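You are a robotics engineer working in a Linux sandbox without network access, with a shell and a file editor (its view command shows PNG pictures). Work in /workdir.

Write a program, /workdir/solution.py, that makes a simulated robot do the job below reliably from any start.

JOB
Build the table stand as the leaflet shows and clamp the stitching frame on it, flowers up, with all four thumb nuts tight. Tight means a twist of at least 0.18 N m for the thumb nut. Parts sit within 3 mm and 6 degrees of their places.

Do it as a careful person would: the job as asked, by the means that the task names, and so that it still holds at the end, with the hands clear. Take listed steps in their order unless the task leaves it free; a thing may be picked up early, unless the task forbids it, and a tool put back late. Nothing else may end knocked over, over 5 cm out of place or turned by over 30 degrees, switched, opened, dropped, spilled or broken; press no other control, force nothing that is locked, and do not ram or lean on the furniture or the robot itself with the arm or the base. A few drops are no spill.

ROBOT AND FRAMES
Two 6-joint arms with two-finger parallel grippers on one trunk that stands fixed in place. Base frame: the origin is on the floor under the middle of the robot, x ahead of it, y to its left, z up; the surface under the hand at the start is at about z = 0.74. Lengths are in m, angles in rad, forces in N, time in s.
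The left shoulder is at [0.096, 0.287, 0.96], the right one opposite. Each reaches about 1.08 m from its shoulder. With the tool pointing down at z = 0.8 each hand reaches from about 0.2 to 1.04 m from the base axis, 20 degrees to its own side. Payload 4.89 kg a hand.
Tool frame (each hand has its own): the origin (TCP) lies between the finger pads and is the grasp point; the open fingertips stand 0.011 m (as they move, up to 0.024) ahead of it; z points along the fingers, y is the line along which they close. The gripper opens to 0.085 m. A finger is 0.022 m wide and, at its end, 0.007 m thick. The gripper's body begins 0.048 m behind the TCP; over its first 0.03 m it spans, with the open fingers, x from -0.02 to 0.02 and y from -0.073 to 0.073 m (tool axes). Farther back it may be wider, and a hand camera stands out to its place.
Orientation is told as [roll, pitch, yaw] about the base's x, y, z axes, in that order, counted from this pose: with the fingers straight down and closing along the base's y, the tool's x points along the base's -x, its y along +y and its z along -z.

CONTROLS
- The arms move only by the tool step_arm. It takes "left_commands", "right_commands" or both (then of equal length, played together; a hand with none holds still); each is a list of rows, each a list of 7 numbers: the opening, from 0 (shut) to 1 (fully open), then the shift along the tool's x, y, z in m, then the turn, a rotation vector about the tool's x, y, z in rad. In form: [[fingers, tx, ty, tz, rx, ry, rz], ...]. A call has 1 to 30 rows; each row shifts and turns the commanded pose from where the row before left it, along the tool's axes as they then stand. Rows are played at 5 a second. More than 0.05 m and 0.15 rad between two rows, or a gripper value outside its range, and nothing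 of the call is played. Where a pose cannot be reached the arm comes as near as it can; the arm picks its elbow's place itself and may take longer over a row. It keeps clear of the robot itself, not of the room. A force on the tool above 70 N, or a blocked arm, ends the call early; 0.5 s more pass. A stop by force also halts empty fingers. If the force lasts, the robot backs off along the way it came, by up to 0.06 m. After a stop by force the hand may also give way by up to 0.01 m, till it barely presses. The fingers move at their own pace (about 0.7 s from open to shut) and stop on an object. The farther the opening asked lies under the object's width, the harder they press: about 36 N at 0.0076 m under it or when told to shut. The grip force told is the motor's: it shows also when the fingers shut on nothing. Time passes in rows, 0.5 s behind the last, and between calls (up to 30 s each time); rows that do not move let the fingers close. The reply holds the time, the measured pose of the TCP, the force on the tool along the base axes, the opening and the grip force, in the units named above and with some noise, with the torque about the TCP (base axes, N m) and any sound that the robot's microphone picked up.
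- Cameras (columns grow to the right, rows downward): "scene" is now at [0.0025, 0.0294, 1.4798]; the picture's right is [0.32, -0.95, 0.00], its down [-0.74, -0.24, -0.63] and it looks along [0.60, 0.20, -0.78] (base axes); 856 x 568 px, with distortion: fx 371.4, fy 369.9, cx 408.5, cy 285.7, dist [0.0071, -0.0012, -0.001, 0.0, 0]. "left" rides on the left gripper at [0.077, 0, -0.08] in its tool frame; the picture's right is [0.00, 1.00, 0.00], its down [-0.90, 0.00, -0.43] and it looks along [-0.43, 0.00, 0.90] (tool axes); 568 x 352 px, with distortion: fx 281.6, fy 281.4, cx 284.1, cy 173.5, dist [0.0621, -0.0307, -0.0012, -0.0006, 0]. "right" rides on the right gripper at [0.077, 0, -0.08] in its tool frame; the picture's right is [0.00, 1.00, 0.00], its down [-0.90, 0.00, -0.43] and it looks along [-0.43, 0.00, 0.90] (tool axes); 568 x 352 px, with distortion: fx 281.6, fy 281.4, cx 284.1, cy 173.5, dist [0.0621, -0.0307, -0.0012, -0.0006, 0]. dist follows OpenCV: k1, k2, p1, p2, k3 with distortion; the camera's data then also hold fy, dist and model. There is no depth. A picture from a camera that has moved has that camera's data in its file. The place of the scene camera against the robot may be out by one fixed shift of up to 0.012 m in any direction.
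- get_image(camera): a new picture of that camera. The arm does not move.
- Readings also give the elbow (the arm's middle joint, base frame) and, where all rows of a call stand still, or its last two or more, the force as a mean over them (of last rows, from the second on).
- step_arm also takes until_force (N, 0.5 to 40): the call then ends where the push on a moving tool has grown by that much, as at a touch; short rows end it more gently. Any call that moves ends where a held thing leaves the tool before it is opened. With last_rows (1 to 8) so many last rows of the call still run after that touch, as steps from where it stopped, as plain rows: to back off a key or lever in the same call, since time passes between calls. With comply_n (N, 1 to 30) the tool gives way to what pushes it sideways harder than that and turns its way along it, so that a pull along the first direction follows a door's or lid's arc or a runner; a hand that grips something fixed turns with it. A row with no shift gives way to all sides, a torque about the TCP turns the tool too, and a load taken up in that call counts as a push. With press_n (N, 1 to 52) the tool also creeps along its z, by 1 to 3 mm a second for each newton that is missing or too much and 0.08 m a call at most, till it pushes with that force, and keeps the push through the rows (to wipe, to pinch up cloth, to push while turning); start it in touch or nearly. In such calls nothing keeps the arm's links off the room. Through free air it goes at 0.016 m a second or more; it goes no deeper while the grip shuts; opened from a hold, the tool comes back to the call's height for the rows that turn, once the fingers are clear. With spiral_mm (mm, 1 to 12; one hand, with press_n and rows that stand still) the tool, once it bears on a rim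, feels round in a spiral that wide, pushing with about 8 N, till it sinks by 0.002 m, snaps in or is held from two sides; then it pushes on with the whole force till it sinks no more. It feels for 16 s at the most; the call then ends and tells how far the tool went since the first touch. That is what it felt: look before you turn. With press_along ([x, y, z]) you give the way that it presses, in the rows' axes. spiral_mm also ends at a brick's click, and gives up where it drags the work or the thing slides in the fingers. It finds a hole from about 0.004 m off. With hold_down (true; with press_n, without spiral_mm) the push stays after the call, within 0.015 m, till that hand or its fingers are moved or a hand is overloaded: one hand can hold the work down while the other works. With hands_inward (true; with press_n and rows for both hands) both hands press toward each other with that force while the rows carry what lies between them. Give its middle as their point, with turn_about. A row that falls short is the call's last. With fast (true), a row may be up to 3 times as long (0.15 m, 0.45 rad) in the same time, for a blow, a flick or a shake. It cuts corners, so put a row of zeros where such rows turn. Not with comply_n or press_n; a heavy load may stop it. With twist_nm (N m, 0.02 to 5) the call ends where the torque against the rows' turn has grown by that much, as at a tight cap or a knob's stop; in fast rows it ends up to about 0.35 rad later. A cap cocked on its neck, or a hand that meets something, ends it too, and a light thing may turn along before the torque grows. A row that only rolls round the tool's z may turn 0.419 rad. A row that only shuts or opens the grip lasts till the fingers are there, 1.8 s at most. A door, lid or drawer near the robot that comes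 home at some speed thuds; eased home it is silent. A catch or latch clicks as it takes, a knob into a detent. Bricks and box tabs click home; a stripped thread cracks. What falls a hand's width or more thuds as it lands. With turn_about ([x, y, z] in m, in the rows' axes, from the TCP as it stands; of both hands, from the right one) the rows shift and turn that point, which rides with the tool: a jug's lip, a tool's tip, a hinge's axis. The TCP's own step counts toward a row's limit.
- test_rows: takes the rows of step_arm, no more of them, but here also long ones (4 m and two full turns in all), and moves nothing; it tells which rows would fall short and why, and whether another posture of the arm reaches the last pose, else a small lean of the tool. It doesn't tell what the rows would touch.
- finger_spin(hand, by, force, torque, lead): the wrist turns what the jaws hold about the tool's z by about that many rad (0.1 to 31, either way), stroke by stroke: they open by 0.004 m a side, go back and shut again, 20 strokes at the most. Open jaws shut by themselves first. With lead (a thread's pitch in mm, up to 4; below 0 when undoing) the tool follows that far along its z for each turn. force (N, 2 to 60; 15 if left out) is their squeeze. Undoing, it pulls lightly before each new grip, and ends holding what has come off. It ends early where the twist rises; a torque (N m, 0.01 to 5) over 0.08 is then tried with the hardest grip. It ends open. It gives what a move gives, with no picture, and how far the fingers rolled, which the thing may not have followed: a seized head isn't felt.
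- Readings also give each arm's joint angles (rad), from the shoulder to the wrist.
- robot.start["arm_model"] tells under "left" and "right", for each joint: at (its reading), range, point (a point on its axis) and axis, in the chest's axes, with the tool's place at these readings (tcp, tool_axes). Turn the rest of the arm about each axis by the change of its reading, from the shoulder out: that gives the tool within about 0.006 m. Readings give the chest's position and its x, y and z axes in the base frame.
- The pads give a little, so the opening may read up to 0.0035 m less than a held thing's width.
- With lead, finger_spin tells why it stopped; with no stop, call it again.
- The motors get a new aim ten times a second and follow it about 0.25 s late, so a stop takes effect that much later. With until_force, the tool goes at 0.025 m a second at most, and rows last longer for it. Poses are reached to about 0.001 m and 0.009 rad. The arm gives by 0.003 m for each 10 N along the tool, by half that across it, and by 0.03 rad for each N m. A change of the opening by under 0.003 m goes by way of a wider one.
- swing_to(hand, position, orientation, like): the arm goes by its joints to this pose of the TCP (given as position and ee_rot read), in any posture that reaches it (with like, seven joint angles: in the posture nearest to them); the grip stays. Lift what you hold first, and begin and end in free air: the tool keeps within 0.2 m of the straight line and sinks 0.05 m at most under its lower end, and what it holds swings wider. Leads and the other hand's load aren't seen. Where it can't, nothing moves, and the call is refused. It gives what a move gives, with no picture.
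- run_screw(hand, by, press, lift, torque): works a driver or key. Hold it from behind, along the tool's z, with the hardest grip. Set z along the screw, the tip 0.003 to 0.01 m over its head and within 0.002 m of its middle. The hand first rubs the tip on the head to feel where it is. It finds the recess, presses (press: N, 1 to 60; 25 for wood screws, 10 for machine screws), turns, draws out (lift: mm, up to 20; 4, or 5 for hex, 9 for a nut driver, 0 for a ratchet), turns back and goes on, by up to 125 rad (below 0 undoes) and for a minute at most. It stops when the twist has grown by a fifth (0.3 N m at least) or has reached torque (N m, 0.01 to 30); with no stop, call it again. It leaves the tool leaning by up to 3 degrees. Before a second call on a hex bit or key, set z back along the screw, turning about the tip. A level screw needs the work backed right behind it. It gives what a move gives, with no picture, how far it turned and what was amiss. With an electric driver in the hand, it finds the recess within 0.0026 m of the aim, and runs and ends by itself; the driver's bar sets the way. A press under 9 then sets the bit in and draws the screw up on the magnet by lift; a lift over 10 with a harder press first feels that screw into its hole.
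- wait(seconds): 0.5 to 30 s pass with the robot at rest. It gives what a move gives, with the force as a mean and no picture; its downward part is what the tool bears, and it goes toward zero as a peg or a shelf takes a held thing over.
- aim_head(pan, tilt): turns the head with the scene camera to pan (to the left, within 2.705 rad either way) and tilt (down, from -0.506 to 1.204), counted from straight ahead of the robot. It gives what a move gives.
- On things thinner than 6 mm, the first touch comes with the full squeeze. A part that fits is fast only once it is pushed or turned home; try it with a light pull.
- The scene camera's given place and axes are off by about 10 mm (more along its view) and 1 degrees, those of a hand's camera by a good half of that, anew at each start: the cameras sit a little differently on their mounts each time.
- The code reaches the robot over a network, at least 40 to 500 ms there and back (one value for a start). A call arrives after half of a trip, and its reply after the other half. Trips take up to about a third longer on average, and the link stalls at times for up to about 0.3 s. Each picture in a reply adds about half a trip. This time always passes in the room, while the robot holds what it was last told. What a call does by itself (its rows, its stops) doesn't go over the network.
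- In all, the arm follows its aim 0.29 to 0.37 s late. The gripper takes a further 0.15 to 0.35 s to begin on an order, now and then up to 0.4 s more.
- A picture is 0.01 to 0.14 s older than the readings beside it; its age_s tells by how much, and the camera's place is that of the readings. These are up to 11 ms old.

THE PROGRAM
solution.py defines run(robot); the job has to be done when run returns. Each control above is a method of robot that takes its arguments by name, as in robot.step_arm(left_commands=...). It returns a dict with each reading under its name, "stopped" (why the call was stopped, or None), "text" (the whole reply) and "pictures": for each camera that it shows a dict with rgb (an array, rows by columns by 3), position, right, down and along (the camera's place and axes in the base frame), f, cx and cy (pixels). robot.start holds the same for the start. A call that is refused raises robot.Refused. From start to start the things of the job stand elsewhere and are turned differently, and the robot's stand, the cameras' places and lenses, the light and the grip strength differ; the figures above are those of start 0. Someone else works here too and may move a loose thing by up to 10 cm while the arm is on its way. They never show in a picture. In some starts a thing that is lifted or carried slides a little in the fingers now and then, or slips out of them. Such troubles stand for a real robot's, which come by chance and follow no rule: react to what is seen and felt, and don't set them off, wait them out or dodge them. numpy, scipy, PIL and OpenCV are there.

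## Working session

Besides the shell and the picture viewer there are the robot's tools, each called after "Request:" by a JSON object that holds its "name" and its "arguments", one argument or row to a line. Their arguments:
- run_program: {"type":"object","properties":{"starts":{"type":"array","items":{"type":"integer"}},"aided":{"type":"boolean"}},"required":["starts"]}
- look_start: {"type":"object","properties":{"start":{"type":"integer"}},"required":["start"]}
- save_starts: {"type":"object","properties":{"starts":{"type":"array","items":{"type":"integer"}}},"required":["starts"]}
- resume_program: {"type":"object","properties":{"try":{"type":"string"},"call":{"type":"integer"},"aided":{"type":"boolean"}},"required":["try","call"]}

Start 0 reads:
time_s: 0.0
left_position: [0.6116, 0.4318, 0.9877]
left_ee_rot: [0.0, 0.0, 0.0]
left_force: [0.8, 0.5, -0.2]
left_ft_torque: [0.05, 0.02, -0.02]
left_gripper_width: 0.0851
left_finger_force: 0.0
left_joint angles: [-0.267, 0.173, 0.0, 1.789, 1.962, 1.571, -0.267]
left_elbow: [0.1346, 0.4317, 1.3785]
right_position: [0.5995, -0.2036, 1.0619]
right_ee_rot: [0.0, 0.0, 0.0]
right_force: [0.1, 0.0, 0.2]
right_ft_torque: [0.01, -0.01, 0.01]
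right_gripper_width: 0.0853
right_finger_force: 0.1
right_joint angles: [0.15, 0.192, 0.0, 1.567, 1.759, 1.571, 0.148]
right_elbow: [0.1409, -0.4031, 1.3786]
chest position: [-0.0001, -0.0001, 0.9601]
chest axes: [[1.0, 0.0, 0.0], [0.0, 1.0, 0.0], [0.0, 0.0, 1.0]]
head pan, tilt: [0.321, 0.888]
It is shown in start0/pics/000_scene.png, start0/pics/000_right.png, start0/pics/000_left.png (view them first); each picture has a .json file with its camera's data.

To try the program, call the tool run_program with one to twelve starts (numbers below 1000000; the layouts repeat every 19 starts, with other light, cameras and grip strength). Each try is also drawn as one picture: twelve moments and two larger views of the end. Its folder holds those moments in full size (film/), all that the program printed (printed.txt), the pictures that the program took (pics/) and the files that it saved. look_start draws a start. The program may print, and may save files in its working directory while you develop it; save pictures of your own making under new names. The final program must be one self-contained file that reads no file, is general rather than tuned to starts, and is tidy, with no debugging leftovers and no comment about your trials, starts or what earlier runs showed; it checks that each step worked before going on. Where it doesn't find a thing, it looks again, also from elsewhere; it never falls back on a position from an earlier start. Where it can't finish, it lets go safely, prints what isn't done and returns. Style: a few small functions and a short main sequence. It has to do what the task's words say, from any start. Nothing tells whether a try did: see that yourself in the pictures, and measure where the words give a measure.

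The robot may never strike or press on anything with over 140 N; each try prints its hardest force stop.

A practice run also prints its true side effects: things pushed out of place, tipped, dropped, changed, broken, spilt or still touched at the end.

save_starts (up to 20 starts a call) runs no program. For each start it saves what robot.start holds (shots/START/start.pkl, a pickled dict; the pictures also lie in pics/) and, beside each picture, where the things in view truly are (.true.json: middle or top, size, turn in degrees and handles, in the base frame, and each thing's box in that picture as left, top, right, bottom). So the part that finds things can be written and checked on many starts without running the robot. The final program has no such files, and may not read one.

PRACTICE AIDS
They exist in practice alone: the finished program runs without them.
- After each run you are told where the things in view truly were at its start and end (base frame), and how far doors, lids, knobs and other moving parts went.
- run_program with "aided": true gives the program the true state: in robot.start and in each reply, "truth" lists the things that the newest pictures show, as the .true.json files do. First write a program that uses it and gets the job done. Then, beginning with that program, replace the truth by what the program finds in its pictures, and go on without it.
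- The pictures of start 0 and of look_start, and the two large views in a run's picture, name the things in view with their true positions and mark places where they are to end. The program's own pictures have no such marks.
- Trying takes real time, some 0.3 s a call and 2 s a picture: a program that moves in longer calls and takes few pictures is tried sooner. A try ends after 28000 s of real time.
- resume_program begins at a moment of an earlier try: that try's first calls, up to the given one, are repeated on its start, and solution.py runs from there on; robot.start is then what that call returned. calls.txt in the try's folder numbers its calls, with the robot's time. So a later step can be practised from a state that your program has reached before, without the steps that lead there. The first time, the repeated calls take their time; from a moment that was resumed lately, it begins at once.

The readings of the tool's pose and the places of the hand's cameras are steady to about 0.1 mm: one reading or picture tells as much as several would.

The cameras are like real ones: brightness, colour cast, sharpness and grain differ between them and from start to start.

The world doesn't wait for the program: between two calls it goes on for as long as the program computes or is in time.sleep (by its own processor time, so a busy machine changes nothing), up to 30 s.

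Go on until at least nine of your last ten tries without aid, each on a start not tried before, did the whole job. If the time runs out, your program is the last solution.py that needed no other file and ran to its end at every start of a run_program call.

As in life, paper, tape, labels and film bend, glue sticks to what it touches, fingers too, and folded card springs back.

```bash
cd /workdir; ls -laR . | head -50; cat start0/pics/*.json; nproc; free -g; python3 -V; pip list 2>/dev/null
```

```text
.:
total 16
drwxr-xr-x  4 agent agent 4096 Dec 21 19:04 .
drwxr-xr-x 22 root  root  4096 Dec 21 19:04 ..
drwxr-xr-x  2 agent agent 4096 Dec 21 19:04 pics
drwxr-xr-x  3 agent agent 4096 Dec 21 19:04 start0

./pics:
total 8
drwxr-xr-x 2 agent agent 4096 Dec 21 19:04 .
drwxr-xr-x 4 agent agent 4096 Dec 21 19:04 ..

./start0:
total 12
drwxr-xr-x 3 agent agent 4096 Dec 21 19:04 .
drwxr-xr-x 4 agent agent 4096 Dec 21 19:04 ..
drwxr-xr-x 2 agent agent 4096 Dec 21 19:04 pics

./start0/pics:
total 1184
drwxr-xr-x 2 agent agent   4096 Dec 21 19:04 .
drwxr-xr-x 3 agent agent   4096 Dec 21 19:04 ..
-rw-r--r-- 1 agent agent    276 Jan  1  1970 000_left.json
-rw-r--r-- 1 agent agent 257625 Jan  1  1970 000_left.png
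-rw-r--r-- 1 agent agent    277 Jan  1  1970 000_right.json
-rw-r--r-- 1 agent agent 265420 Jan  1  1970 000_right.png
-rw-r--r-- 1 agent agent    271 Jan  1  1970 000_scene.json
-rw-r--r-- 1 agent agent 665340 Jan  1  1970 000_scene.png
{"position": [0.5355, 0.4322, 1.067], "right": [0.0008, 1.0, -0.0003], "down": [0.9024, -0.0006, 0.4308], "along": [0.4308, -0.0006, -0.9024], "f": 281.6, "cx": 284.1, "cy": 173.5, "fy": 281.4, "dist": [0.0621, -0.0307, -0.0012, -0.0006, 0], "model": "radial", "age_s": 0.094}{"position": [0.5235, -0.2037, 1.1419], "right": [0.0007, 1.0, -0.0003], "down": [0.9025, -0.0005, 0.4305], "along": [0.4305, -0.0006, -0.9025], "f": 281.6, "cx": 284.1, "cy": 173.5, "fy": 281.4, "dist": [0.0621, -0.0307, -0.0012, -0.0006, 0], "model": "radial", "age_s": 0.08}{"position": [0.0025, 0.0294, 1.4798], "right": [0.3155, -0.9489, 0.0], "down": [-0.7369, -0.245, -0.6301], "along": [0.5979, 0.1988, -0.7765], "f": 371.4, "cx": 408.5, "cy": 285.7, "fy": 369.9, "dist": [0.0071, -0.0012, -0.001, 0.0, 0], "model": "radial", "age_s": 0.08}2
               total        used        free      shared  buff/cache   available
Mem:               3           0           3           0           0           3
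Swap:              0           0           0
Python 3.13.15
```

View /workdir/start0/pics/000_scene.png

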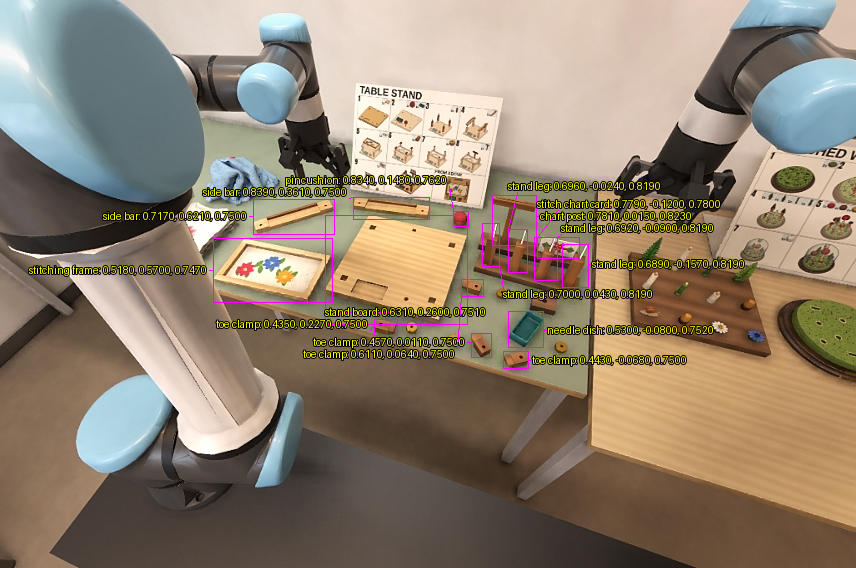

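View /workdir/start0/pics/000_right.png

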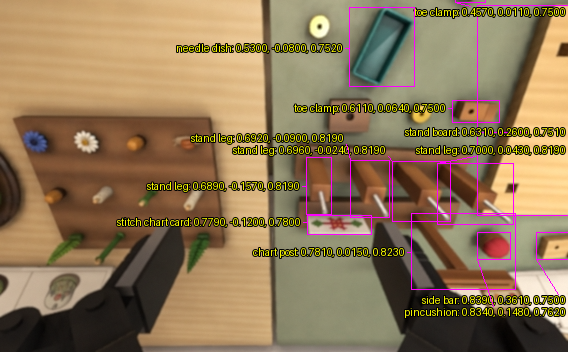

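View /workdir/start0/pics/000_left.png

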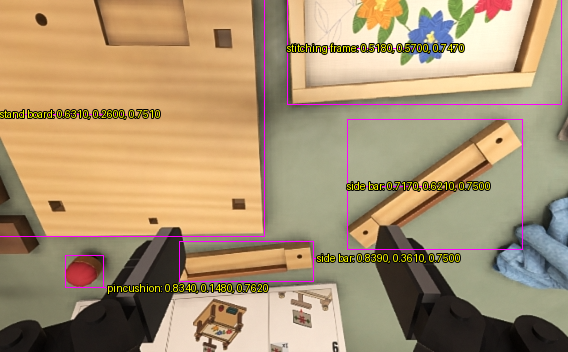

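Request:
{"name": "save_starts", "arguments": {
  "starts": [0,1,2,3,4,5,6,7,8,9,10,11,12,13,14,15,16,17,18]
}}

```text
shots/0: start.pkl, pics/000_scene.true.json, pics/000_right.true.json, pics/000_left.true.json
shots/1: start.pkl, pics/000_scene.true.json, pics/000_right.true.json, pics/000_left.true.json
shots/2: start.pkl, pics/000_scene.true.json, pics/000_right.true.json, pics/000_left.true.json
shots/3: start.pkl, pics/000_scene.true.json, pics/000_right.true.json, pics/000_left.true.json
shots/4: start.pkl, pics/000_scene.true.json, pics/000_right.true.json, pics/000_left.true.json
shots/5: start.pkl, pics/000_scene.true.json, pics/000_right.true.json, pics/000_left.true.json
shots/6: start.pkl, pics/000_scene.true.json, pics/000_right.true.json, pics/000_left.true.json
shots/7: start.pkl, pics/000_scene.true.json, pics/000_right.true.json, pics/000_left.true.json
shots/8: start.pkl, pics/000_scene.true.json, pics/000_right.true.json, pics/000_left.true.json
shots/9: start.pkl, pics/000_scene.true.json, pics/000_right.true.json, pics/000_left.true.json
shots/10: start.pkl, pics/000_scene.true.json, pics/000_right.true.json, pics/000_left.true.json
shots/11: start.pkl, pics/000_scene.true.json, pics/000_right.true.json, pics/000_left.true.json
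shots/12: start.pkl, pics/000_scene.true.json, pics/000_right.true.json, pics/000_left.true.json
shots/13: start.pkl, pics/000_scene.true.json, pics/000_right.true.json, pics/000_left.true.json
shots/14: start.pkl, pics/000_scene.true.json, pics/000_right.true.json, pics/000_left.true.json
shots/15: start.pkl, pics/000_scene.true.json, pics/000_right.true.json, pics/000_left.true.json
shots/16: start.pkl, pics/000_scene.true.json, pics/000_right.true.json, pics/000_left.true.json
shots/17: start.pkl, pics/000_scene.true.json, pics/000_right.true.json, pics/000_left.true.json
shots/18: start.pkl, pics/000_scene.true.json, pics/000_right.true.json, pics/000_left.true.json
```

```bash
cd /workdir; ls -R shots/0; cat shots/0/pics/*scene*.true.json; python3 -c "
import numpy, scipy, cv2, PIL
print(numpy.__version__, scipy.__version__, cv2.__version__, PIL.__version__)
import pickle
s=pickle.load(open('shots/0/start.pkl','rb'))
for k,v in s.items():
    if k!='pictures': print(k, v)
for k,v in s['pictures'].items(): print(k,{a:(b if a!='rgb' else b.shape) for a,b in v.items()})
"
```

```text
shots/0:
pics
start.pkl

shots/0/pics:
000_left.json
000_left.png
000_left.true.json
000_right.json
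000_right.png
000_right.true.json
000_scene.json
000_scene.png
000_scene.true.json
{"time_s": 0.0, "things": [{"name": "stand board", "centre": [0.631, 0.26, 0.751], "size": [0.29, 0.29, 0.022], "yaw": -90.0, "tilt": 0, "foot_top_z": [0.74, 0.762], "box": [325, 215, 467, 324]}, {"name": "stand leg", "centre": [0.7, 0.043, 0.819], "size": [0.024, 0.024, 0.148], "yaw": -93.0, "tilt": 0, "foot_top_z": [0.745, 0.893], "box": [482, 223, 499, 266]}, {"name": "toe clamp", "centre": [0.435, 0.227, 0.75], "size": [0.024, 0.046, 0.02], "yaw": 1.0, "tilt": 0, "foot_top_z": [0.74, 0.76], "box": [374, 319, 397, 335]}, {"name": "stand leg", "centre": [0.696, -0.024, 0.819], "size": [0.024, 0.024, 0.148], "yaw": -93.0, "tilt": 0, "foot_top_z": [0.745, 0.893], "box": [508, 229, 527, 272]}, {"name": "toe clamp", "centre": [0.457, 0.011, 0.75], "size": [0.024, 0.046, 0.02], "yaw": 134.0, "tilt": 0, "foot_top_z": [0.74, 0.76], "box": [471, 333, 491, 357]}, {"name": "stand leg", "centre": [0.692, -0.09, 0.819], "size": [0.024, 0.024, 0.148], "yaw": -93.0, "tilt": 0, "foot_top_z": [0.745, 0.893], "box": [534, 237, 557, 280]}, {"name": "toe clamp", "centre": [0.611, 0.064, 0.75], "size": [0.024, 0.046, 0.02], "yaw": 176.0, "tilt": 0, "foot_top_z": [0.74, 0.76], "box": [461, 279, 483, 296]}, {"name": "stand leg", "centre": [0.689, -0.157, 0.819], "size": [0.024, 0.024, 0.148], "yaw": -93.0, "tilt": 0, "foot_top_z": [0.745, 0.893], "box": [562, 244, 588, 287]}, {"name": "toe clamp", "centre": [0.443, -0.068, 0.75], "size": [0.024, 0.046, 0.02], "yaw": -149.0, "tilt": 0, "foot_top_z": [0.74, 0.76], "box": [503, 351, 528, 368]}, {"name": "side bar", "centre": [0.717, 0.621, 0.75], "size": [0.039, 0.228, 0.02], "yaw": 44.0, "tilt": 0, "foot_top_z": [0.74, 0.76], "box": [253, 199, 334, 234]}, {"name":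 "side bar", "centre": [0.839, 0.361, 0.75], "size": [0.039, 0.228, 0.02], "yaw": 7.0, "tilt": 0, "foot_top_z": [0.74, 0.76], "box": [353, 197, 429, 219]}, {"name": "stitching frame", "centre": [0.518, 0.57, 0.747], "size": [0.26, 0.15, 0.014], "yaw": -87.0, "tilt": 0, "foot_top_z": [0.74, 0.754], "box": [213, 238, 332, 302]}, {"name": "needle dish", "centre": [0.53, -0.08, 0.752], "size": [0.08, 0.042, 0.024], "yaw": 158.0, "tilt": 0, "foot_top_z": [0.74, 0.764], "box": [508, 311, 543, 347]}, {"name": "pincushion", "centre": [0.834, 0.148, 0.762], "size": [0.04, 0.04, 0.044], "yaw": 87.0, "tilt": 0, "foot_top_z": [0.74, 0.784], "box": [453, 211, 468, 226]}, {"name": "chart post", "centre": [0.781, 0.015, 0.823], "size": [0.102, 0.016, 0.157], "yaw": -90.0, "tilt": 0, "foot_top_z": [0.745, 0.902], "box": [492, 195, 536, 245]}, {"name": "stitch chart card", "centre": [0.779, -0.12, 0.78], "size": [0.09, 0.002, 0.065], "yaw": -90.0, "tilt": 4, "foot_top_z": [0.748, 0.813], "box": [537, 237, 579, 258]}]}2.3.5 1.16.1 4.12.0 12.3.0
stopped None
text time_s: 0.0
left_position: [0.6116, 0.4318, 0.9877]
left_ee_rot: [0.0, 0.0, 0.0]
left_force: [0.8, 0.5, -0.2]
left_ft_torque: [0.05, 0.02, -0.02]
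left_gripper_width: 0.0851
left_finger_force: 0.0
left_joint angles: [-0.267, 0.173, 0.0, 1.789, 1.962, 1.571, -0.267]
left_elbow: [0.1346, 0.4317, 1.3785]
right_position: [0.5995, -0.2036, 1.0619]
right_ee_rot: [0.0, 0.0, 0.0]
right_force: [0.1, 0.0, 0.2]
right_ft_torque: [0.01, -0.01, 0.01]
right_gripper_width: 0.0853
right_finger_force: 0.1
right_joint angles: [0.15, 0.192, 0.0, 1.567, 1.759, 1.571, 0.148]
right_elbow: [0.1409, -0.4031, 1.3786]
chest position: [-0.0001, -0.0001, 0.9601]
chest axes: [[1.0, 0.0, 0.0], [0.0, 1.0, 0.0], [0.0, 0.0, 1.0]]
head pan, tilt: [0.321, 0.888]
time_s 0.0
left_position [0.6116, 0.4318, 0.9877]
left_ee_rot [0.0, 0.0, 0.0]
left_force [0.8, 0.5, -0.2]
left_ft_torque [0.05, 0.02, -0.02]
left_gripper_width 0.0851
left_finger_force 0.0
left_joint angles [-0.267, 0.173, 0.0, 1.789, 1.962, 1.571, -0.267]
left_elbow [0.1346, 0.4317, 1.3785]
right_position [0.5995, -0.2036, 1.0619]
right_ee_rot [0.0, 0.0, 0.0]
right_force [0.1, 0.0, 0.2]
right_ft_torque [0.01, -0.01, 0.01]
right_gripper_width 0.0853
right_finger_force 0.1
right_joint angles [0.15, 0.192, 0.0, 1.567, 1.759, 1.571, 0.148]
right_elbow [0.1409, -0.4031, 1.3786]
chest position [-0.0001, -0.0001, 0.9601]
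chest axes [[1.0, 0.0, 0.0], [0.0, 1.0, 0.0], [0.0, 0.0, 1.0]]
head pan, tilt [0.321, 0.888]
arm_model {'left': {'at': [-0.26669, 0.17209, 0.0, 1.78879, 1.96088, 1.5708, -0.26669], 'range': [[-2.96706, 2.96706], [-1.65806, 1.95477], [0.0, 0.0], [0.03491, 2.86234], [-1.15192, 4.76475], [-2.96706, 2.96706], [-3.05433, 3.05433]], 'point': [[0.06, 0.42, 0.0], [0.0964, 0.2869, 0.0], [0.0964, 0.2869, 0.0], [0.1321, 0.4324, 0.4187], [0.4818, 0.528, 0.2697], [0.5153, 0.4055, 0.2697], [0.6117, 0.4318, 0.1697]], 'axis': [[0.0, 0.0, -1.0], [-0.2636, 0.9646, 0.0], [0.0, 0.0, 0.0], [-0.2636, 0.9646, 0.0], [0.2636, -0.9646, 0.0], [0.9646, 0.2636, 0.0], [0.0, 0.0, 1.0]], 'slides': [False, False, False, False, False, False, False], 'tcp': [0.6117, 0.4318, 0.0276], 'tool_axes': [[-1.0, 0.0, 0.0], [0.0, 1.0, 0.0], [0.0, 0.0, -1.0]]}, 'right': {'at': [0.14923, 0.19111, 0.0, 1.56765, 1.75877, 1.5708, 0.14923], 'range': [[-2.96706, 2.96706], [-1.65806, 1.95477], [0.0, 0.0], [0.03491, 2.86234], [-1.15192, 4.76475], [-2.96706, 2.96706], [-3.05433, 3.05433]], 'point': [[0.06, -0.42, 0.0], [0.0395, -0.2835, 0.0], [0.0395, -0.2835, 0.0], [0.1388, -0.4011, 0.4173], [0.5196, -0.3438, 0.344], [0.5007, -0.2182, 0.344], [0.5996, -0.2034, 0.244]], 'axis': [[0.0, 0.0, 1.0], [-0.1487, 0.9889, 0.0], [0.0, 0.0, 0.0], [-0.1487, 0.9889, 0.0], [0.1487, -0.9889, 0.0], [-0.9889, -0.1487, 0.0001], [-0.0001, 0.0, -1.0]], 'slides': [False, False, False, False, False, False, False], 'tcp': [0.5996, -0.2034, 0.1019], 'tool_axes': [[-1.0, -0.0001, 0.0001], [-0.0001, 1.0, 0.0], [-0.0001, 0.0, -1.0]]}}
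scene {'position': array([0.0025, 0.0294, 1.4798]), 'right': array([ 0.3155, -0.9489,  0.    ]), 'down': array([-0.7369, -0.245 , -0.6301]), 'along': array([ 0.5979,  0.1988, -0.7765]), 'f': 371.4, 'cx': 408.5, 'cy': 285.7, 'fy': 369.9, 'dist': array([ 0.0071, -0.0012, -0.001 ,  0.    ,  0.    ]), 'model': 'radial', 'age_s': 0.08, 'rgb': (568, 856, 3)}
right {'position': array([ 0.5235, -0.2037,  1.1419]), 'right': array([ 7.e-04,  1.e+00, -3.e-04]), 'down': array([ 9.025e-01, -5.000e-04,  4.305e-01]), 'along': array([ 4.305e-01, -6.000e-04, -9.025e-01]), 'f': 281.6, 'cx': 284.1, 'cy': 173.5, 'fy': 281.4, 'dist': array([ 0.0621, -0.0307, -0.0012, -0.0006,  0.    ]), 'model': 'radial', 'age_s': 0.08, 'rgb': (352, 568, 3)}
left {'position': array([0.5355, 0.4322, 1.067 ]), 'right': array([ 8.e-04,  1.e+00, -3.e-04]), 'down': array([ 9.024e-01, -6.000e-04,  4.308e-01]), 'along': array([ 4.308e-01, -6.000e-04, -9.024e-01]), 'f': 281.6, 'cx': 284.1, 'cy': 173.5, 'fy': 281.4, 'dist': array([ 0.0621, -0.0307, -0.0012, -0.0006,  0.    ]), 'model': 'radial', 'age_s': 0.094, 'rgb': (352, 568, 3)}
```

```bash
cd /workdir; mkdir -p v; python3 -c "
import cv2, numpy as np
im=cv2.imread('shots/0/pics/000_scene.png')
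cv2.imwrite('v/a.png',cv2.resize(im[70:400,180:620],None,fx=3.5,fy=3.5,interpolation=cv2.INTER_CUBIC))
ims=[cv2.imread(f'shots/{i}/pics/000_scene.png') for i in range(19)]
ims.append(ims[0]*0)
for k in range(0,20,4):
    cv2.imwrite(f'v/m{k//4}.png',np.vstack([np.hstack(ims[k:k+2]),np.hstack(ims[k+2:k+4])]))
"
```

```text
(no output)
```

View /workdir/v/a.png

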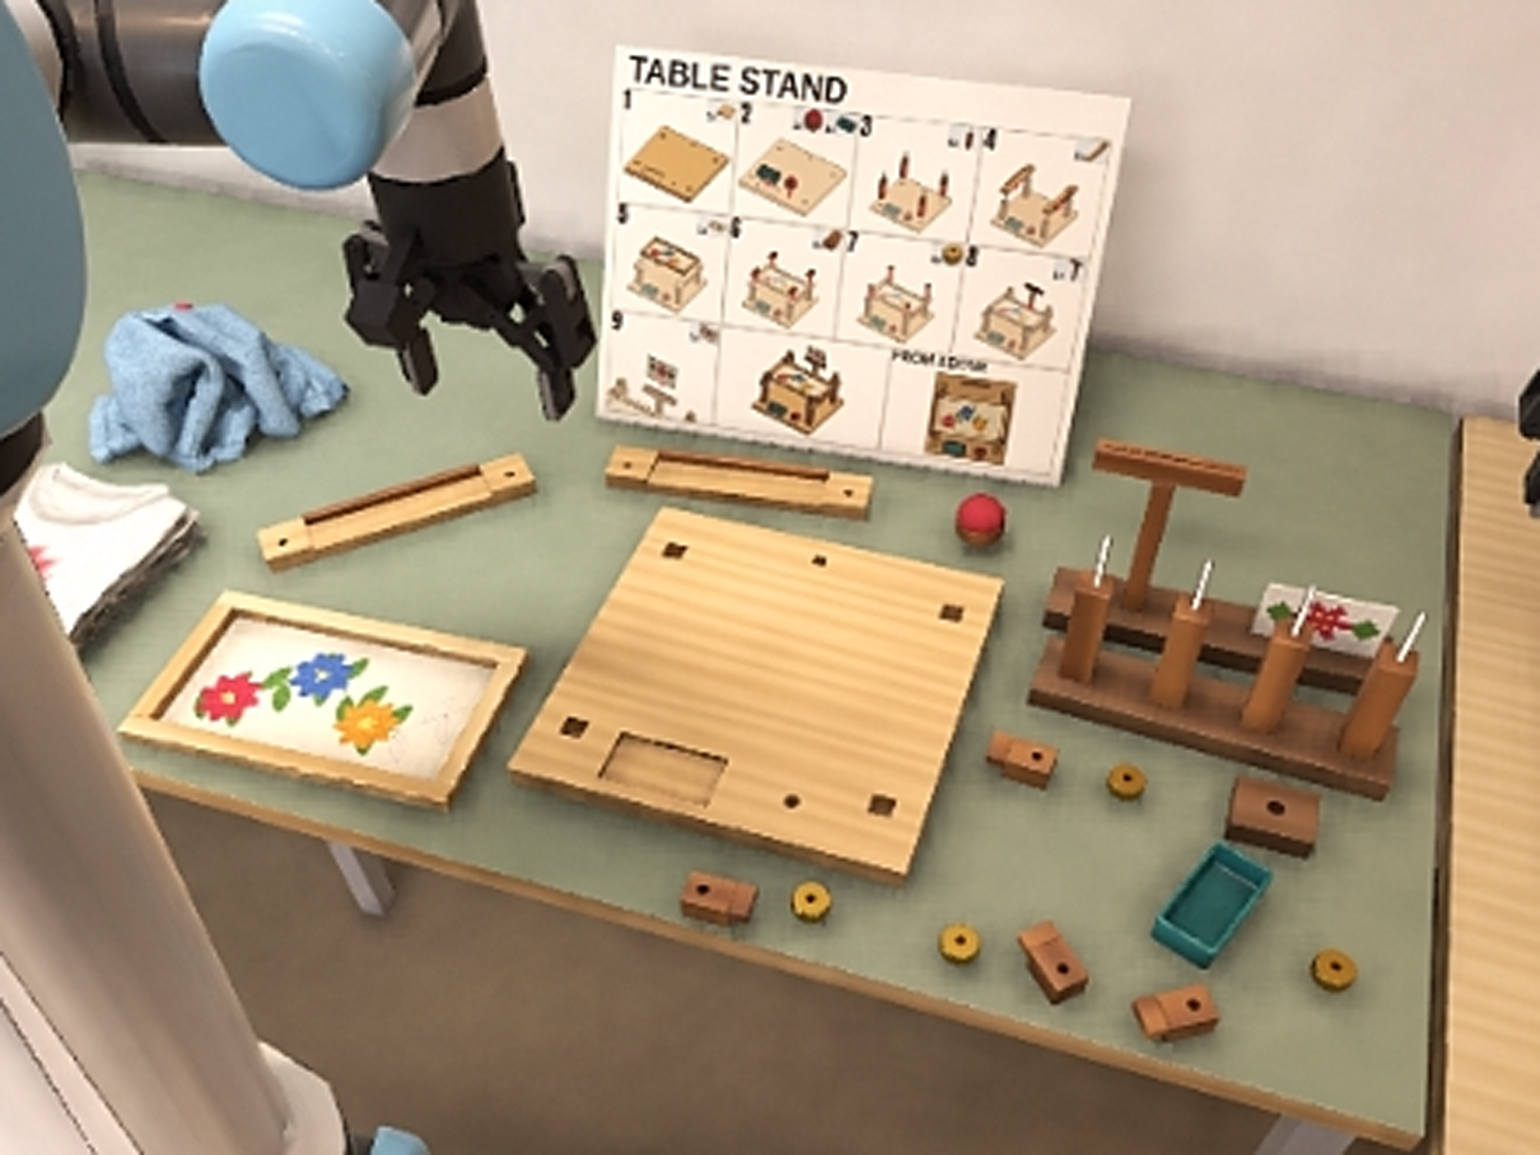

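View /workdir/v/m0.png

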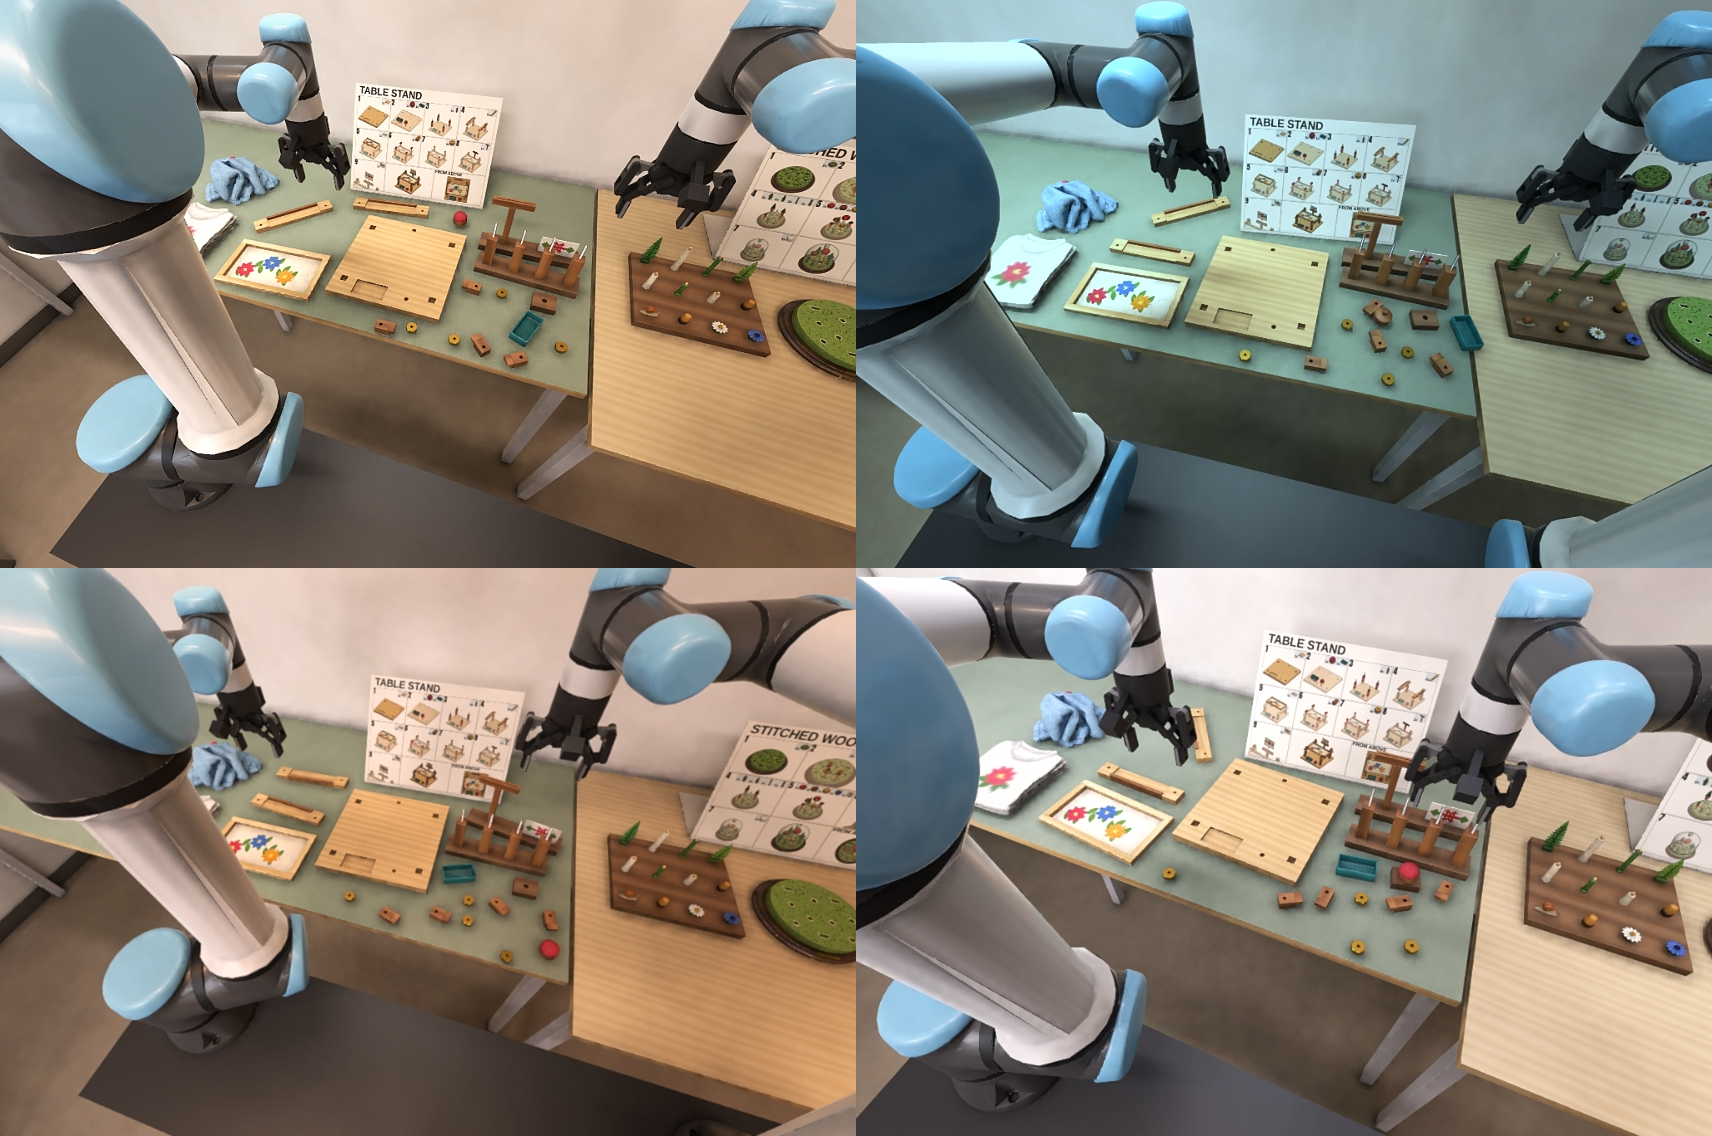

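```bash
cd /workdir; python3 -c "
import json,pickle
for i in range(19):
    s=pickle.load(open(f'shots/{i}/start.pkl','rb'))
    print('---',i,s['left_position'],s['right_position'],s['head pan, tilt'],s['chest position'])
    seen=set()
    L=[]
    for c in ['scene','left','right']:
        for t in json.load(open(f'shots/{i}/pics/000_{c}.true.json'))['things']:
            k=(t['name'],tuple(t['centre']))
            if k in seen: continue
            seen.add(k); L.append(t)
    L.sort(key=lambda t:t['name'])
    print('; '.join(f\"{t['name'].split()[-1]} {t['centre'][0]:.3f},{t['centre'][1]:.3f},{t['centre'][2]:.3f} y{t['yaw']:.0f}\"+(f\" t{t['tilt']}\" if t['tilt'] else '') for t in L))
"
python3 -c "
import cv2, numpy as np
ims=[cv2.imread(f'shots/{i}/pics/000_scene.png')[60:460,100:700] for i in range(4,19)]
for k in range(0,15,9):
    a=ims[k:k+9]
    cv2.imwrite(f'v/m{k//9}.png',np.vstack([np.hstack(a[j:j+3]) for j in range(0,len(a),3)]))
"
```

```text
--- 0 [0.6116, 0.4318, 0.9877] [0.5995, -0.2036, 1.0619] [0.321, 0.888] [-0.0001, -0.0001, 0.9601]
post 0.781,0.015,0.823 y-90; dish 0.530,-0.080,0.752 y158; pincushion 0.834,0.148,0.762 y87; bar 0.717,0.621,0.750 y44; bar 0.839,0.361,0.750 y7; board 0.631,0.260,0.751 y-90; leg 0.700,0.043,0.819 y-93; leg 0.696,-0.024,0.819 y-93; leg 0.692,-0.090,0.819 y-93; leg 0.689,-0.157,0.819 y-93; card 0.779,-0.120,0.780 y-90 t4; frame 0.518,0.570,0.747 y-87; clamp 0.435,0.227,0.750 y1; clamp 0.457,0.011,0.750 y134; clamp 0.611,0.064,0.750 y176; clamp 0.443,-0.068,0.750 y-149
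--- 1 [0.5885, 0.298, 1.02] [0.615, -0.3483, 1.0378] [0.229, 0.894] [0.0001, -0.0, 0.96]
post 0.731,-0.085,0.823 y-90; dish 0.554,-0.312,0.752 y-164; pincushion 0.553,-0.128,0.763 y162 t172; bar 0.639,0.475,0.750 y-1; bar 0.820,0.429,0.750 y35; board 0.583,0.162,0.751 y-91; leg 0.660,-0.053,0.819 y-94; leg 0.656,-0.120,0.819 y-94; leg 0.652,-0.185,0.819 y-94; leg 0.647,-0.252,0.819 y-94; card 0.729,-0.220,0.780 y-90 t4; frame 0.496,0.475,0.747 y-89; clamp 0.578,-0.106,0.750 y-126; clamp 0.405,0.004,0.750 y1; clamp 0.490,-0.121,0.750 y114; clamp 0.460,-0.253,0.750 y126
--- 2 [0.5557, 0.548, 0.9945] [0.5558, -0.0725, 1.077] [0.288, 0.932] [-0.0001, 0.0, 0.9598]
post 0.705,0.006,0.823 y-101; dish 0.511,0.054,0.752 y-68; pincushion 0.365,-0.170,0.762 y-13; bar 0.597,0.577,0.750 y-6; bar 0.742,0.568,0.750 y-178; board 0.579,0.267,0.751 y-88; leg 0.599,0.074,0.819 y-91; leg 0.598,0.007,0.819 y-91; leg 0.597,-0.059,0.819 y-91; leg 0.596,-0.126,0.819 y-91; card 0.678,-0.126,0.780 y-101 t4; frame 0.451,0.579,0.747 y-90; clamp 0.387,0.070,0.750 y-11; clamp 0.351,0.182,0.750 y-18; clamp 0.446,-0.057,0.750 y-38; clamp 0.441,-0.172,0.750 y-77
--- 3 [0.5074, 0.4268, 1.0125] [0.5593, -0.0382, 1.0203] [0.396, 0.88] [0.0001, 0.0, 0.9601]
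post 0.808,0.054,0.823 y-88; dish 0.618,0.069,0.752 y-81; pincushion 0.629,-0.030,0.769 y101; bar 0.666,0.619,0.750 y176; bar 0.902,0.582,0.750 y123; board 0.680,0.306,0.751 y-93; leg 0.703,0.083,0.819 y-89; leg 0.705,0.016,0.819 y-89; leg 0.707,-0.050,0.819 y-89; leg 0.709,-0.117,0.819 y-89; card 0.811,-0.081,0.780 y-88 t4; frame 0.532,0.621,0.747 y-96; clamp 0.518,0.106,0.750 y-95; clamp 0.564,-0.030,0.750 y-147; clamp 0.489,0.167,0.750 y30; clamp 0.627,-0.106,0.750 y-103
--- 4 [0.6937, 0.3193, 1.0064] [0.5367, -0.1617, 1.077] [0.237, 0.895] [0.0001, 0.0, 0.96]
post 0.727,-0.031,0.823 y-87; dish 0.514,0.009,0.752 y171; pincushion 0.480,-0.071,0.762 y11; bar 0.638,0.509,0.750 y-1; bar 0.815,0.546,0.750 y178; board 0.593,0.212,0.751 y-91; leg 0.651,-0.021,0.819 y-95; leg 0.645,-0.088,0.819 y-95; leg 0.640,-0.154,0.819 y-95; leg 0.634,-0.220,0.819 y-95; card 0.733,-0.166,0.780 y-87 t4; frame 0.514,0.520,0.747 y-90; clamp 0.415,0.011,0.750 y-103; clamp 0.818,-0.109,0.750 y-155; clamp 0.415,-0.100,0.750 y-108; clamp 0.492,-0.161,0.750 y-109
--- 5 [0.5545, 0.2905, 1.0364] [0.6327, -0.1584, 1.0469] [0.363, 0.944] [0.0001, 0.0001, 0.9602]
post 0.728,-0.043,0.823 y-88; dish 0.574,-0.057,0.752 y-86; pincushion 0.419,-0.115,0.762 y90; bar 0.620,0.513,0.750 y-8; bar 0.846,0.533,0.750 y-73; board 0.590,0.226,0.751 y-90; leg 0.649,0.017,0.819 y-89; leg 0.650,-0.050,0.819 y-89; leg 0.651,-0.116,0.819 y-89; leg 0.652,-0.183,0.819 y-89; card 0.731,-0.178,0.780 y-88 t4; frame 0.484,0.534,0.747 y-95; clamp 0.476,0.028,0.750 y-58; clamp 0.388,0.088,0.750 y-22; clamp 0.518,-0.222,0.750 y-110; clamp 0.802,-0.033,0.750 y-146
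--- 6 [0.6441, 0.35, 1.0762] [0.6654, -0.2415, 1.0205] [0.293, 0.888] [-0.0001, 0.0001, 0.96]
post 0.731,-0.035,0.823 y-90; dish 0.566,-0.011,0.752 y-66; pincushion 0.801,-0.081,0.762 y-136; bar 0.633,0.520,0.750 y0; bar 0.782,0.448,0.750 y169; board 0.581,0.210,0.751 y-90; leg 0.649,-0.005,0.819 y-89; leg 0.650,-0.072,0.819 y-89; leg 0.652,-0.138,0.819 y-89; leg 0.654,-0.205,0.819 y-89; card 0.729,-0.170,0.780 y-90 t4; frame 0.486,0.538,0.747 y-85; clamp 0.485,0.020,0.750 y125; clamp 0.557,-0.098,0.750 y-81; clamp 0.483,-0.139,0.750 y-100; clamp 0.579,-0.244,0.750 y-85
--- 7 [0.625, 0.4321, 1.0613] [0.5347, -0.168, 1.0881] [0.346, 0.92] [0.0, 0.0001, 0.96]
post 0.741,0.007,0.823 y-93; dish 0.586,0.007,0.752 y92; pincushion 0.875,-0.019,0.762 y0; bar 0.608,0.577,0.750 y171; bar 0.727,0.584,0.750 y178; board 0.618,0.254,0.751 y5; leg 0.657,0.053,0.819 y-90; leg 0.657,-0.014,0.819 y-90; leg 0.657,-0.080,0.819 y-90; leg 0.657,-0.147,0.819 y-90; card 0.732,-0.127,0.780 y-93 t4; frame 0.473,0.579,0.747 y-87; clamp 0.473,0.014,0.750 y-95; clamp 0.408,0.052,0.750 y-45; clamp 0.483,-0.043,0.750 y-60; clamp 0.529,-0.175,0.750 y103
--- 8 [0.5496, 0.1105, 1.0131] [0.5852, -0.3604, 1.0029] [0.127, 0.895] [0.0, -0.0, 0.9601]
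post 0.731,-0.135,0.823 y-90; dish 0.809,0.022,0.752 y104; pincushion 0.807,-0.143,0.762 y76; bar 0.647,0.431,0.750 y-4; bar 0.833,0.453,0.750 y-90; board 0.546,0.116,0.751 y-92; leg 0.647,-0.112,0.819 y-90; leg 0.647,-0.179,0.819 y-90; leg 0.646,-0.245,0.819 y-90; leg 0.646,-0.312,0.819 y-90; card 0.729,-0.270,0.780 y-90 t4; frame 0.505,0.440,0.747 y-89; clamp 0.552,-0.138,0.750 y-127; clamp 0.843,-0.222,0.750 y174; clamp 0.573,-0.327,0.750 y-160; clamp 0.416,-0.360,0.750 y46
--- 9 [0.6445, 0.3092, 1.0101] [0.5151, -0.2212, 1.0874] [0.267, 0.901] [-0.0, 0.0, 0.9598]
post 0.731,-0.035,0.823 y-90; dish 0.582,0.007,0.752 y-94; pincushion 0.815,-0.007,0.762 y-177; bar 0.769,0.467,0.750 y179; bar 0.682,0.565,0.750 y-2; board 0.581,0.210,0.751 y-90; leg 0.660,0.004,0.819 y-90; leg 0.660,-0.063,0.819 y-90; leg 0.659,-0.129,0.819 y-90; leg 0.659,-0.196,0.819 y-90; card 0.729,-0.170,0.780 y-90 t4; frame 0.540,0.518,0.747 y-100; clamp 0.520,0.015,0.750 y-155; clamp 0.502,-0.098,0.750 y-20; clamp 0.444,-0.086,0.750 y177; clamp 0.455,-0.188,0.750 y-175
--- 10 [0.5446, 0.3028, 0.9948] [0.6662, -0.183, 1.0301] [0.295, 0.876] [-0.0001, 0.0001, 0.96]
post 0.782,-0.054,0.823 y-93; dish 0.561,-0.009,0.752 y19; pincushion 0.856,-0.076,0.762 y-120; bar 0.868,0.300,0.750 y179; bar 0.753,0.590,0.750 y-128; board 0.675,0.199,0.751 y-89; leg 0.696,0.000,0.819 y-90; leg 0.696,-0.067,0.819 y-90; leg 0.696,-0.133,0.819 y-90; leg 0.696,-0.200,0.819 y-90; card 0.773,-0.189,0.780 y-93 t4; frame 0.535,0.532,0.747 y-100; clamp 0.460,-0.209,0.750 y21; clamp 0.545,-0.104,0.750 y98; clamp 0.622,-0.081,0.750 y88; clamp 0.464,0.047,0.750 y25
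--- 11 [0.5706, 0.2511, 0.9858] [0.6166, -0.181, 1.0321] [0.387, 0.995] [-0.0001, 0.0002, 0.9603]
post 0.681,-0.035,0.823 y-90; dish 0.512,-0.044,0.752 y-87; pincushion 0.807,-0.070,0.762 y168; bar 0.570,0.544,0.750 y-2; bar 0.730,0.563,0.750 y-96; board 0.585,0.202,0.751 y0; leg 0.585,-0.003,0.819 y-84; leg 0.593,-0.070,0.819 y-84; leg 0.600,-0.136,0.819 y-84; leg 0.608,-0.202,0.819 y-84; card 0.679,-0.170,0.780 y-90 t4; frame 0.434,0.523,0.747 y-83; clamp 0.404,0.009,0.750 y24; clamp 0.434,-0.201,0.750 y-51; clamp 0.459,-0.099,0.750 y178; clamp 0.355,-0.113,0.750 y0
--- 12 [0.6073, 0.3063, 1.0334] [0.5308, -0.1798, 0.9871] [0.382, 0.902] [-0.0, -0.0001, 0.96]
post 0.834,0.002,0.823 y-87; dish 0.651,0.007,0.752 y-96; pincushion 0.893,0.196,0.762 y105; bar 0.792,0.661,0.750 y-87; bar 0.832,0.539,0.750 y-86; board 0.658,0.252,0.751 y95; leg 0.749,0.039,0.819 y-92; leg 0.747,-0.028,0.819 y-92; leg 0.745,-0.094,0.819 y-92; leg 0.743,-0.161,0.819 y-92; card 0.840,-0.132,0.780 y-87 t4; frame 0.570,0.594,0.747 y-91; clamp 0.596,-0.129,0.750 y49; clamp 0.574,0.053,0.750 y103; clamp 0.583,-0.028,0.750 y-91; clamp 0.651,-0.186,0.750 y176
--- 13 [0.5181, 0.2981, 0.9944] [0.6061, -0.235, 1.0348] [0.258, 0.834] [0.0, -0.0, 0.9601]
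post 0.833,-0.022,0.823 y-90; dish 0.669,-0.048,0.752 y-106; pincushion 0.976,-0.065,0.762 y-90; bar 0.729,0.510,0.750 y1; bar 0.911,0.543,0.750 y-108; board 0.687,0.217,0.751 y-91; leg 0.755,0.005,0.819 y-89; leg 0.756,-0.062,0.819 y-89; leg 0.758,-0.128,0.819 y-89; leg 0.759,-0.195,0.819 y-89; card 0.831,-0.157,0.780 y-90 t4; frame 0.594,0.517,0.747 y-90; clamp 0.560,0.027,0.750 y33; clamp 0.684,0.041,0.750 y-90; clamp 0.582,-0.095,0.750 y89; clamp 0.499,0.035,0.750 y-151
--- 14 [0.5073, 0.3235, 1.052] [0.5553, -0.0772, 1.0736] [0.276, 0.845] [0.0, -0.0, 0.9602]
post 0.778,0.031,0.823 y-90; dish 0.615,-0.022,0.752 y-104; pincushion 0.897,-0.105,0.762 y-162; bar 0.698,0.600,0.750 y4; bar 0.847,0.596,0.750 y-146; board 0.647,0.269,0.751 y-91; leg 0.693,0.078,0.819 y-90; leg 0.693,0.011,0.819 y-90; leg 0.692,-0.055,0.819 y-90; leg 0.692,-0.122,0.819 y-90; card 0.776,-0.104,0.780 y-90 t4; frame 0.555,0.592,0.747 y-96; clamp 0.856,0.005,0.750 y-122; clamp 0.539,0.083,0.750 y-75; clamp 0.496,-0.100,0.750 y30; clamp 0.553,-0.182,0.750 y-160
--- 15 [0.5521, 0.0968, 1.0413] [0.5979, -0.3175, 1.0077] [0.112, 0.892] [0.0001, 0.0001, 0.9599]
post 0.730,-0.129,0.823 y-87; dish 0.555,-0.118,0.752 y103; pincushion 0.582,-0.201,0.762 y86; bar 0.634,0.411,0.750 y0; bar 0.763,0.389,0.750 y4; board 0.584,0.099,0.751 y-89; leg 0.646,-0.100,0.819 y-90; leg 0.646,-0.167,0.819 y-90; leg 0.646,-0.233,0.819 y-90; leg 0.646,-0.300,0.819 y-90; card 0.735,-0.264,0.780 y-87 t4; frame 0.488,0.417,0.747 y-80; clamp 0.803,0.019,0.750 y92; clamp 0.390,0.055,0.750 y-151; clamp 0.689,-0.355,0.750 y-87; clamp 0.469,-0.318,0.750 y-110
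--- 16 [0.5843, 0.2758, 1.0921] [0.5097, -0.3057, 1.0908] [0.281, 0.871] [0.0001, -0.0001, 0.96]
post 0.792,-0.034,0.823 y-91; dish 0.501,-0.146,0.752 y156; pincushion 0.601,-0.086,0.769 y63; bar 0.668,0.556,0.750 y9; bar 0.855,0.509,0.750 y134; board 0.641,0.209,0.751 y-175; leg 0.696,0.002,0.819 y-90; leg 0.696,-0.065,0.819 y-90; leg 0.696,-0.131,0.819 y-90; leg 0.696,-0.198,0.819 y-90; card 0.788,-0.169,0.780 y-91 t4; frame 0.519,0.546,0.747 y-92; clamp 0.853,-0.098,0.750 y-166; clamp 0.571,-0.242,0.750 y-116; clamp 0.482,0.006,0.750 y8; clamp 0.573,0.010,0.750 y-97
--- 17 [0.7323, 0.3326, 0.9905] [0.6534, -0.2413, 0.9964] [0.314, 0.934] [-0.0001, 0.0001, 0.9601]
post 0.744,-0.045,0.823 y-91; dish 0.576,-0.071,0.752 y-94; pincushion 0.438,-0.238,0.762 y79; bar 0.631,0.528,0.750 y-3; bar 0.792,0.602,0.750 y133; board 0.550,0.224,0.751 y-88; leg 0.646,0.000,0.819 y-90; leg 0.646,-0.067,0.819 y-90; leg 0.646,-0.133,0.819 y-90; leg 0.646,-0.200,0.819 y-90; card 0.738,-0.180,0.780 y-91 t4; frame 0.497,0.537,0.747 y-98; clamp 0.501,0.026,0.750 y-28; clamp 0.498,-0.047,0.750 y-149; clamp 0.494,-0.130,0.750 y-142; clamp 0.385,-0.173,0.750 y177
--- 18 [0.5841, 0.2201, 1.0463] [0.6041, -0.2787, 1.0523] [0.278, 0.962] [-0.0001, -0.0001, 0.96]
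post 0.709,-0.105,0.823 y-98; dish 0.511,-0.099,0.752 y-91; pincushion 0.502,-0.163,0.760 y-3 t90; bar 0.620,0.499,0.750 y-8; bar 0.744,0.445,0.750 y-1; board 0.537,0.146,0.751 y-92; leg 0.609,-0.067,0.819 y-93; leg 0.605,-0.134,0.819 y-93; leg 0.601,-0.200,0.819 y-93; leg 0.597,-0.267,0.819 y-93; card 0.687,-0.239,0.780 y-98 t4; frame 0.464,0.484,0.747 y-95; clamp 0.421,-0.063,0.750 y96; clamp 0.437,-0.116,0.750 y-88; clamp 0.395,-0.207,0.750 y-34; clamp 0.408,-0.295,0.750 y-80
```

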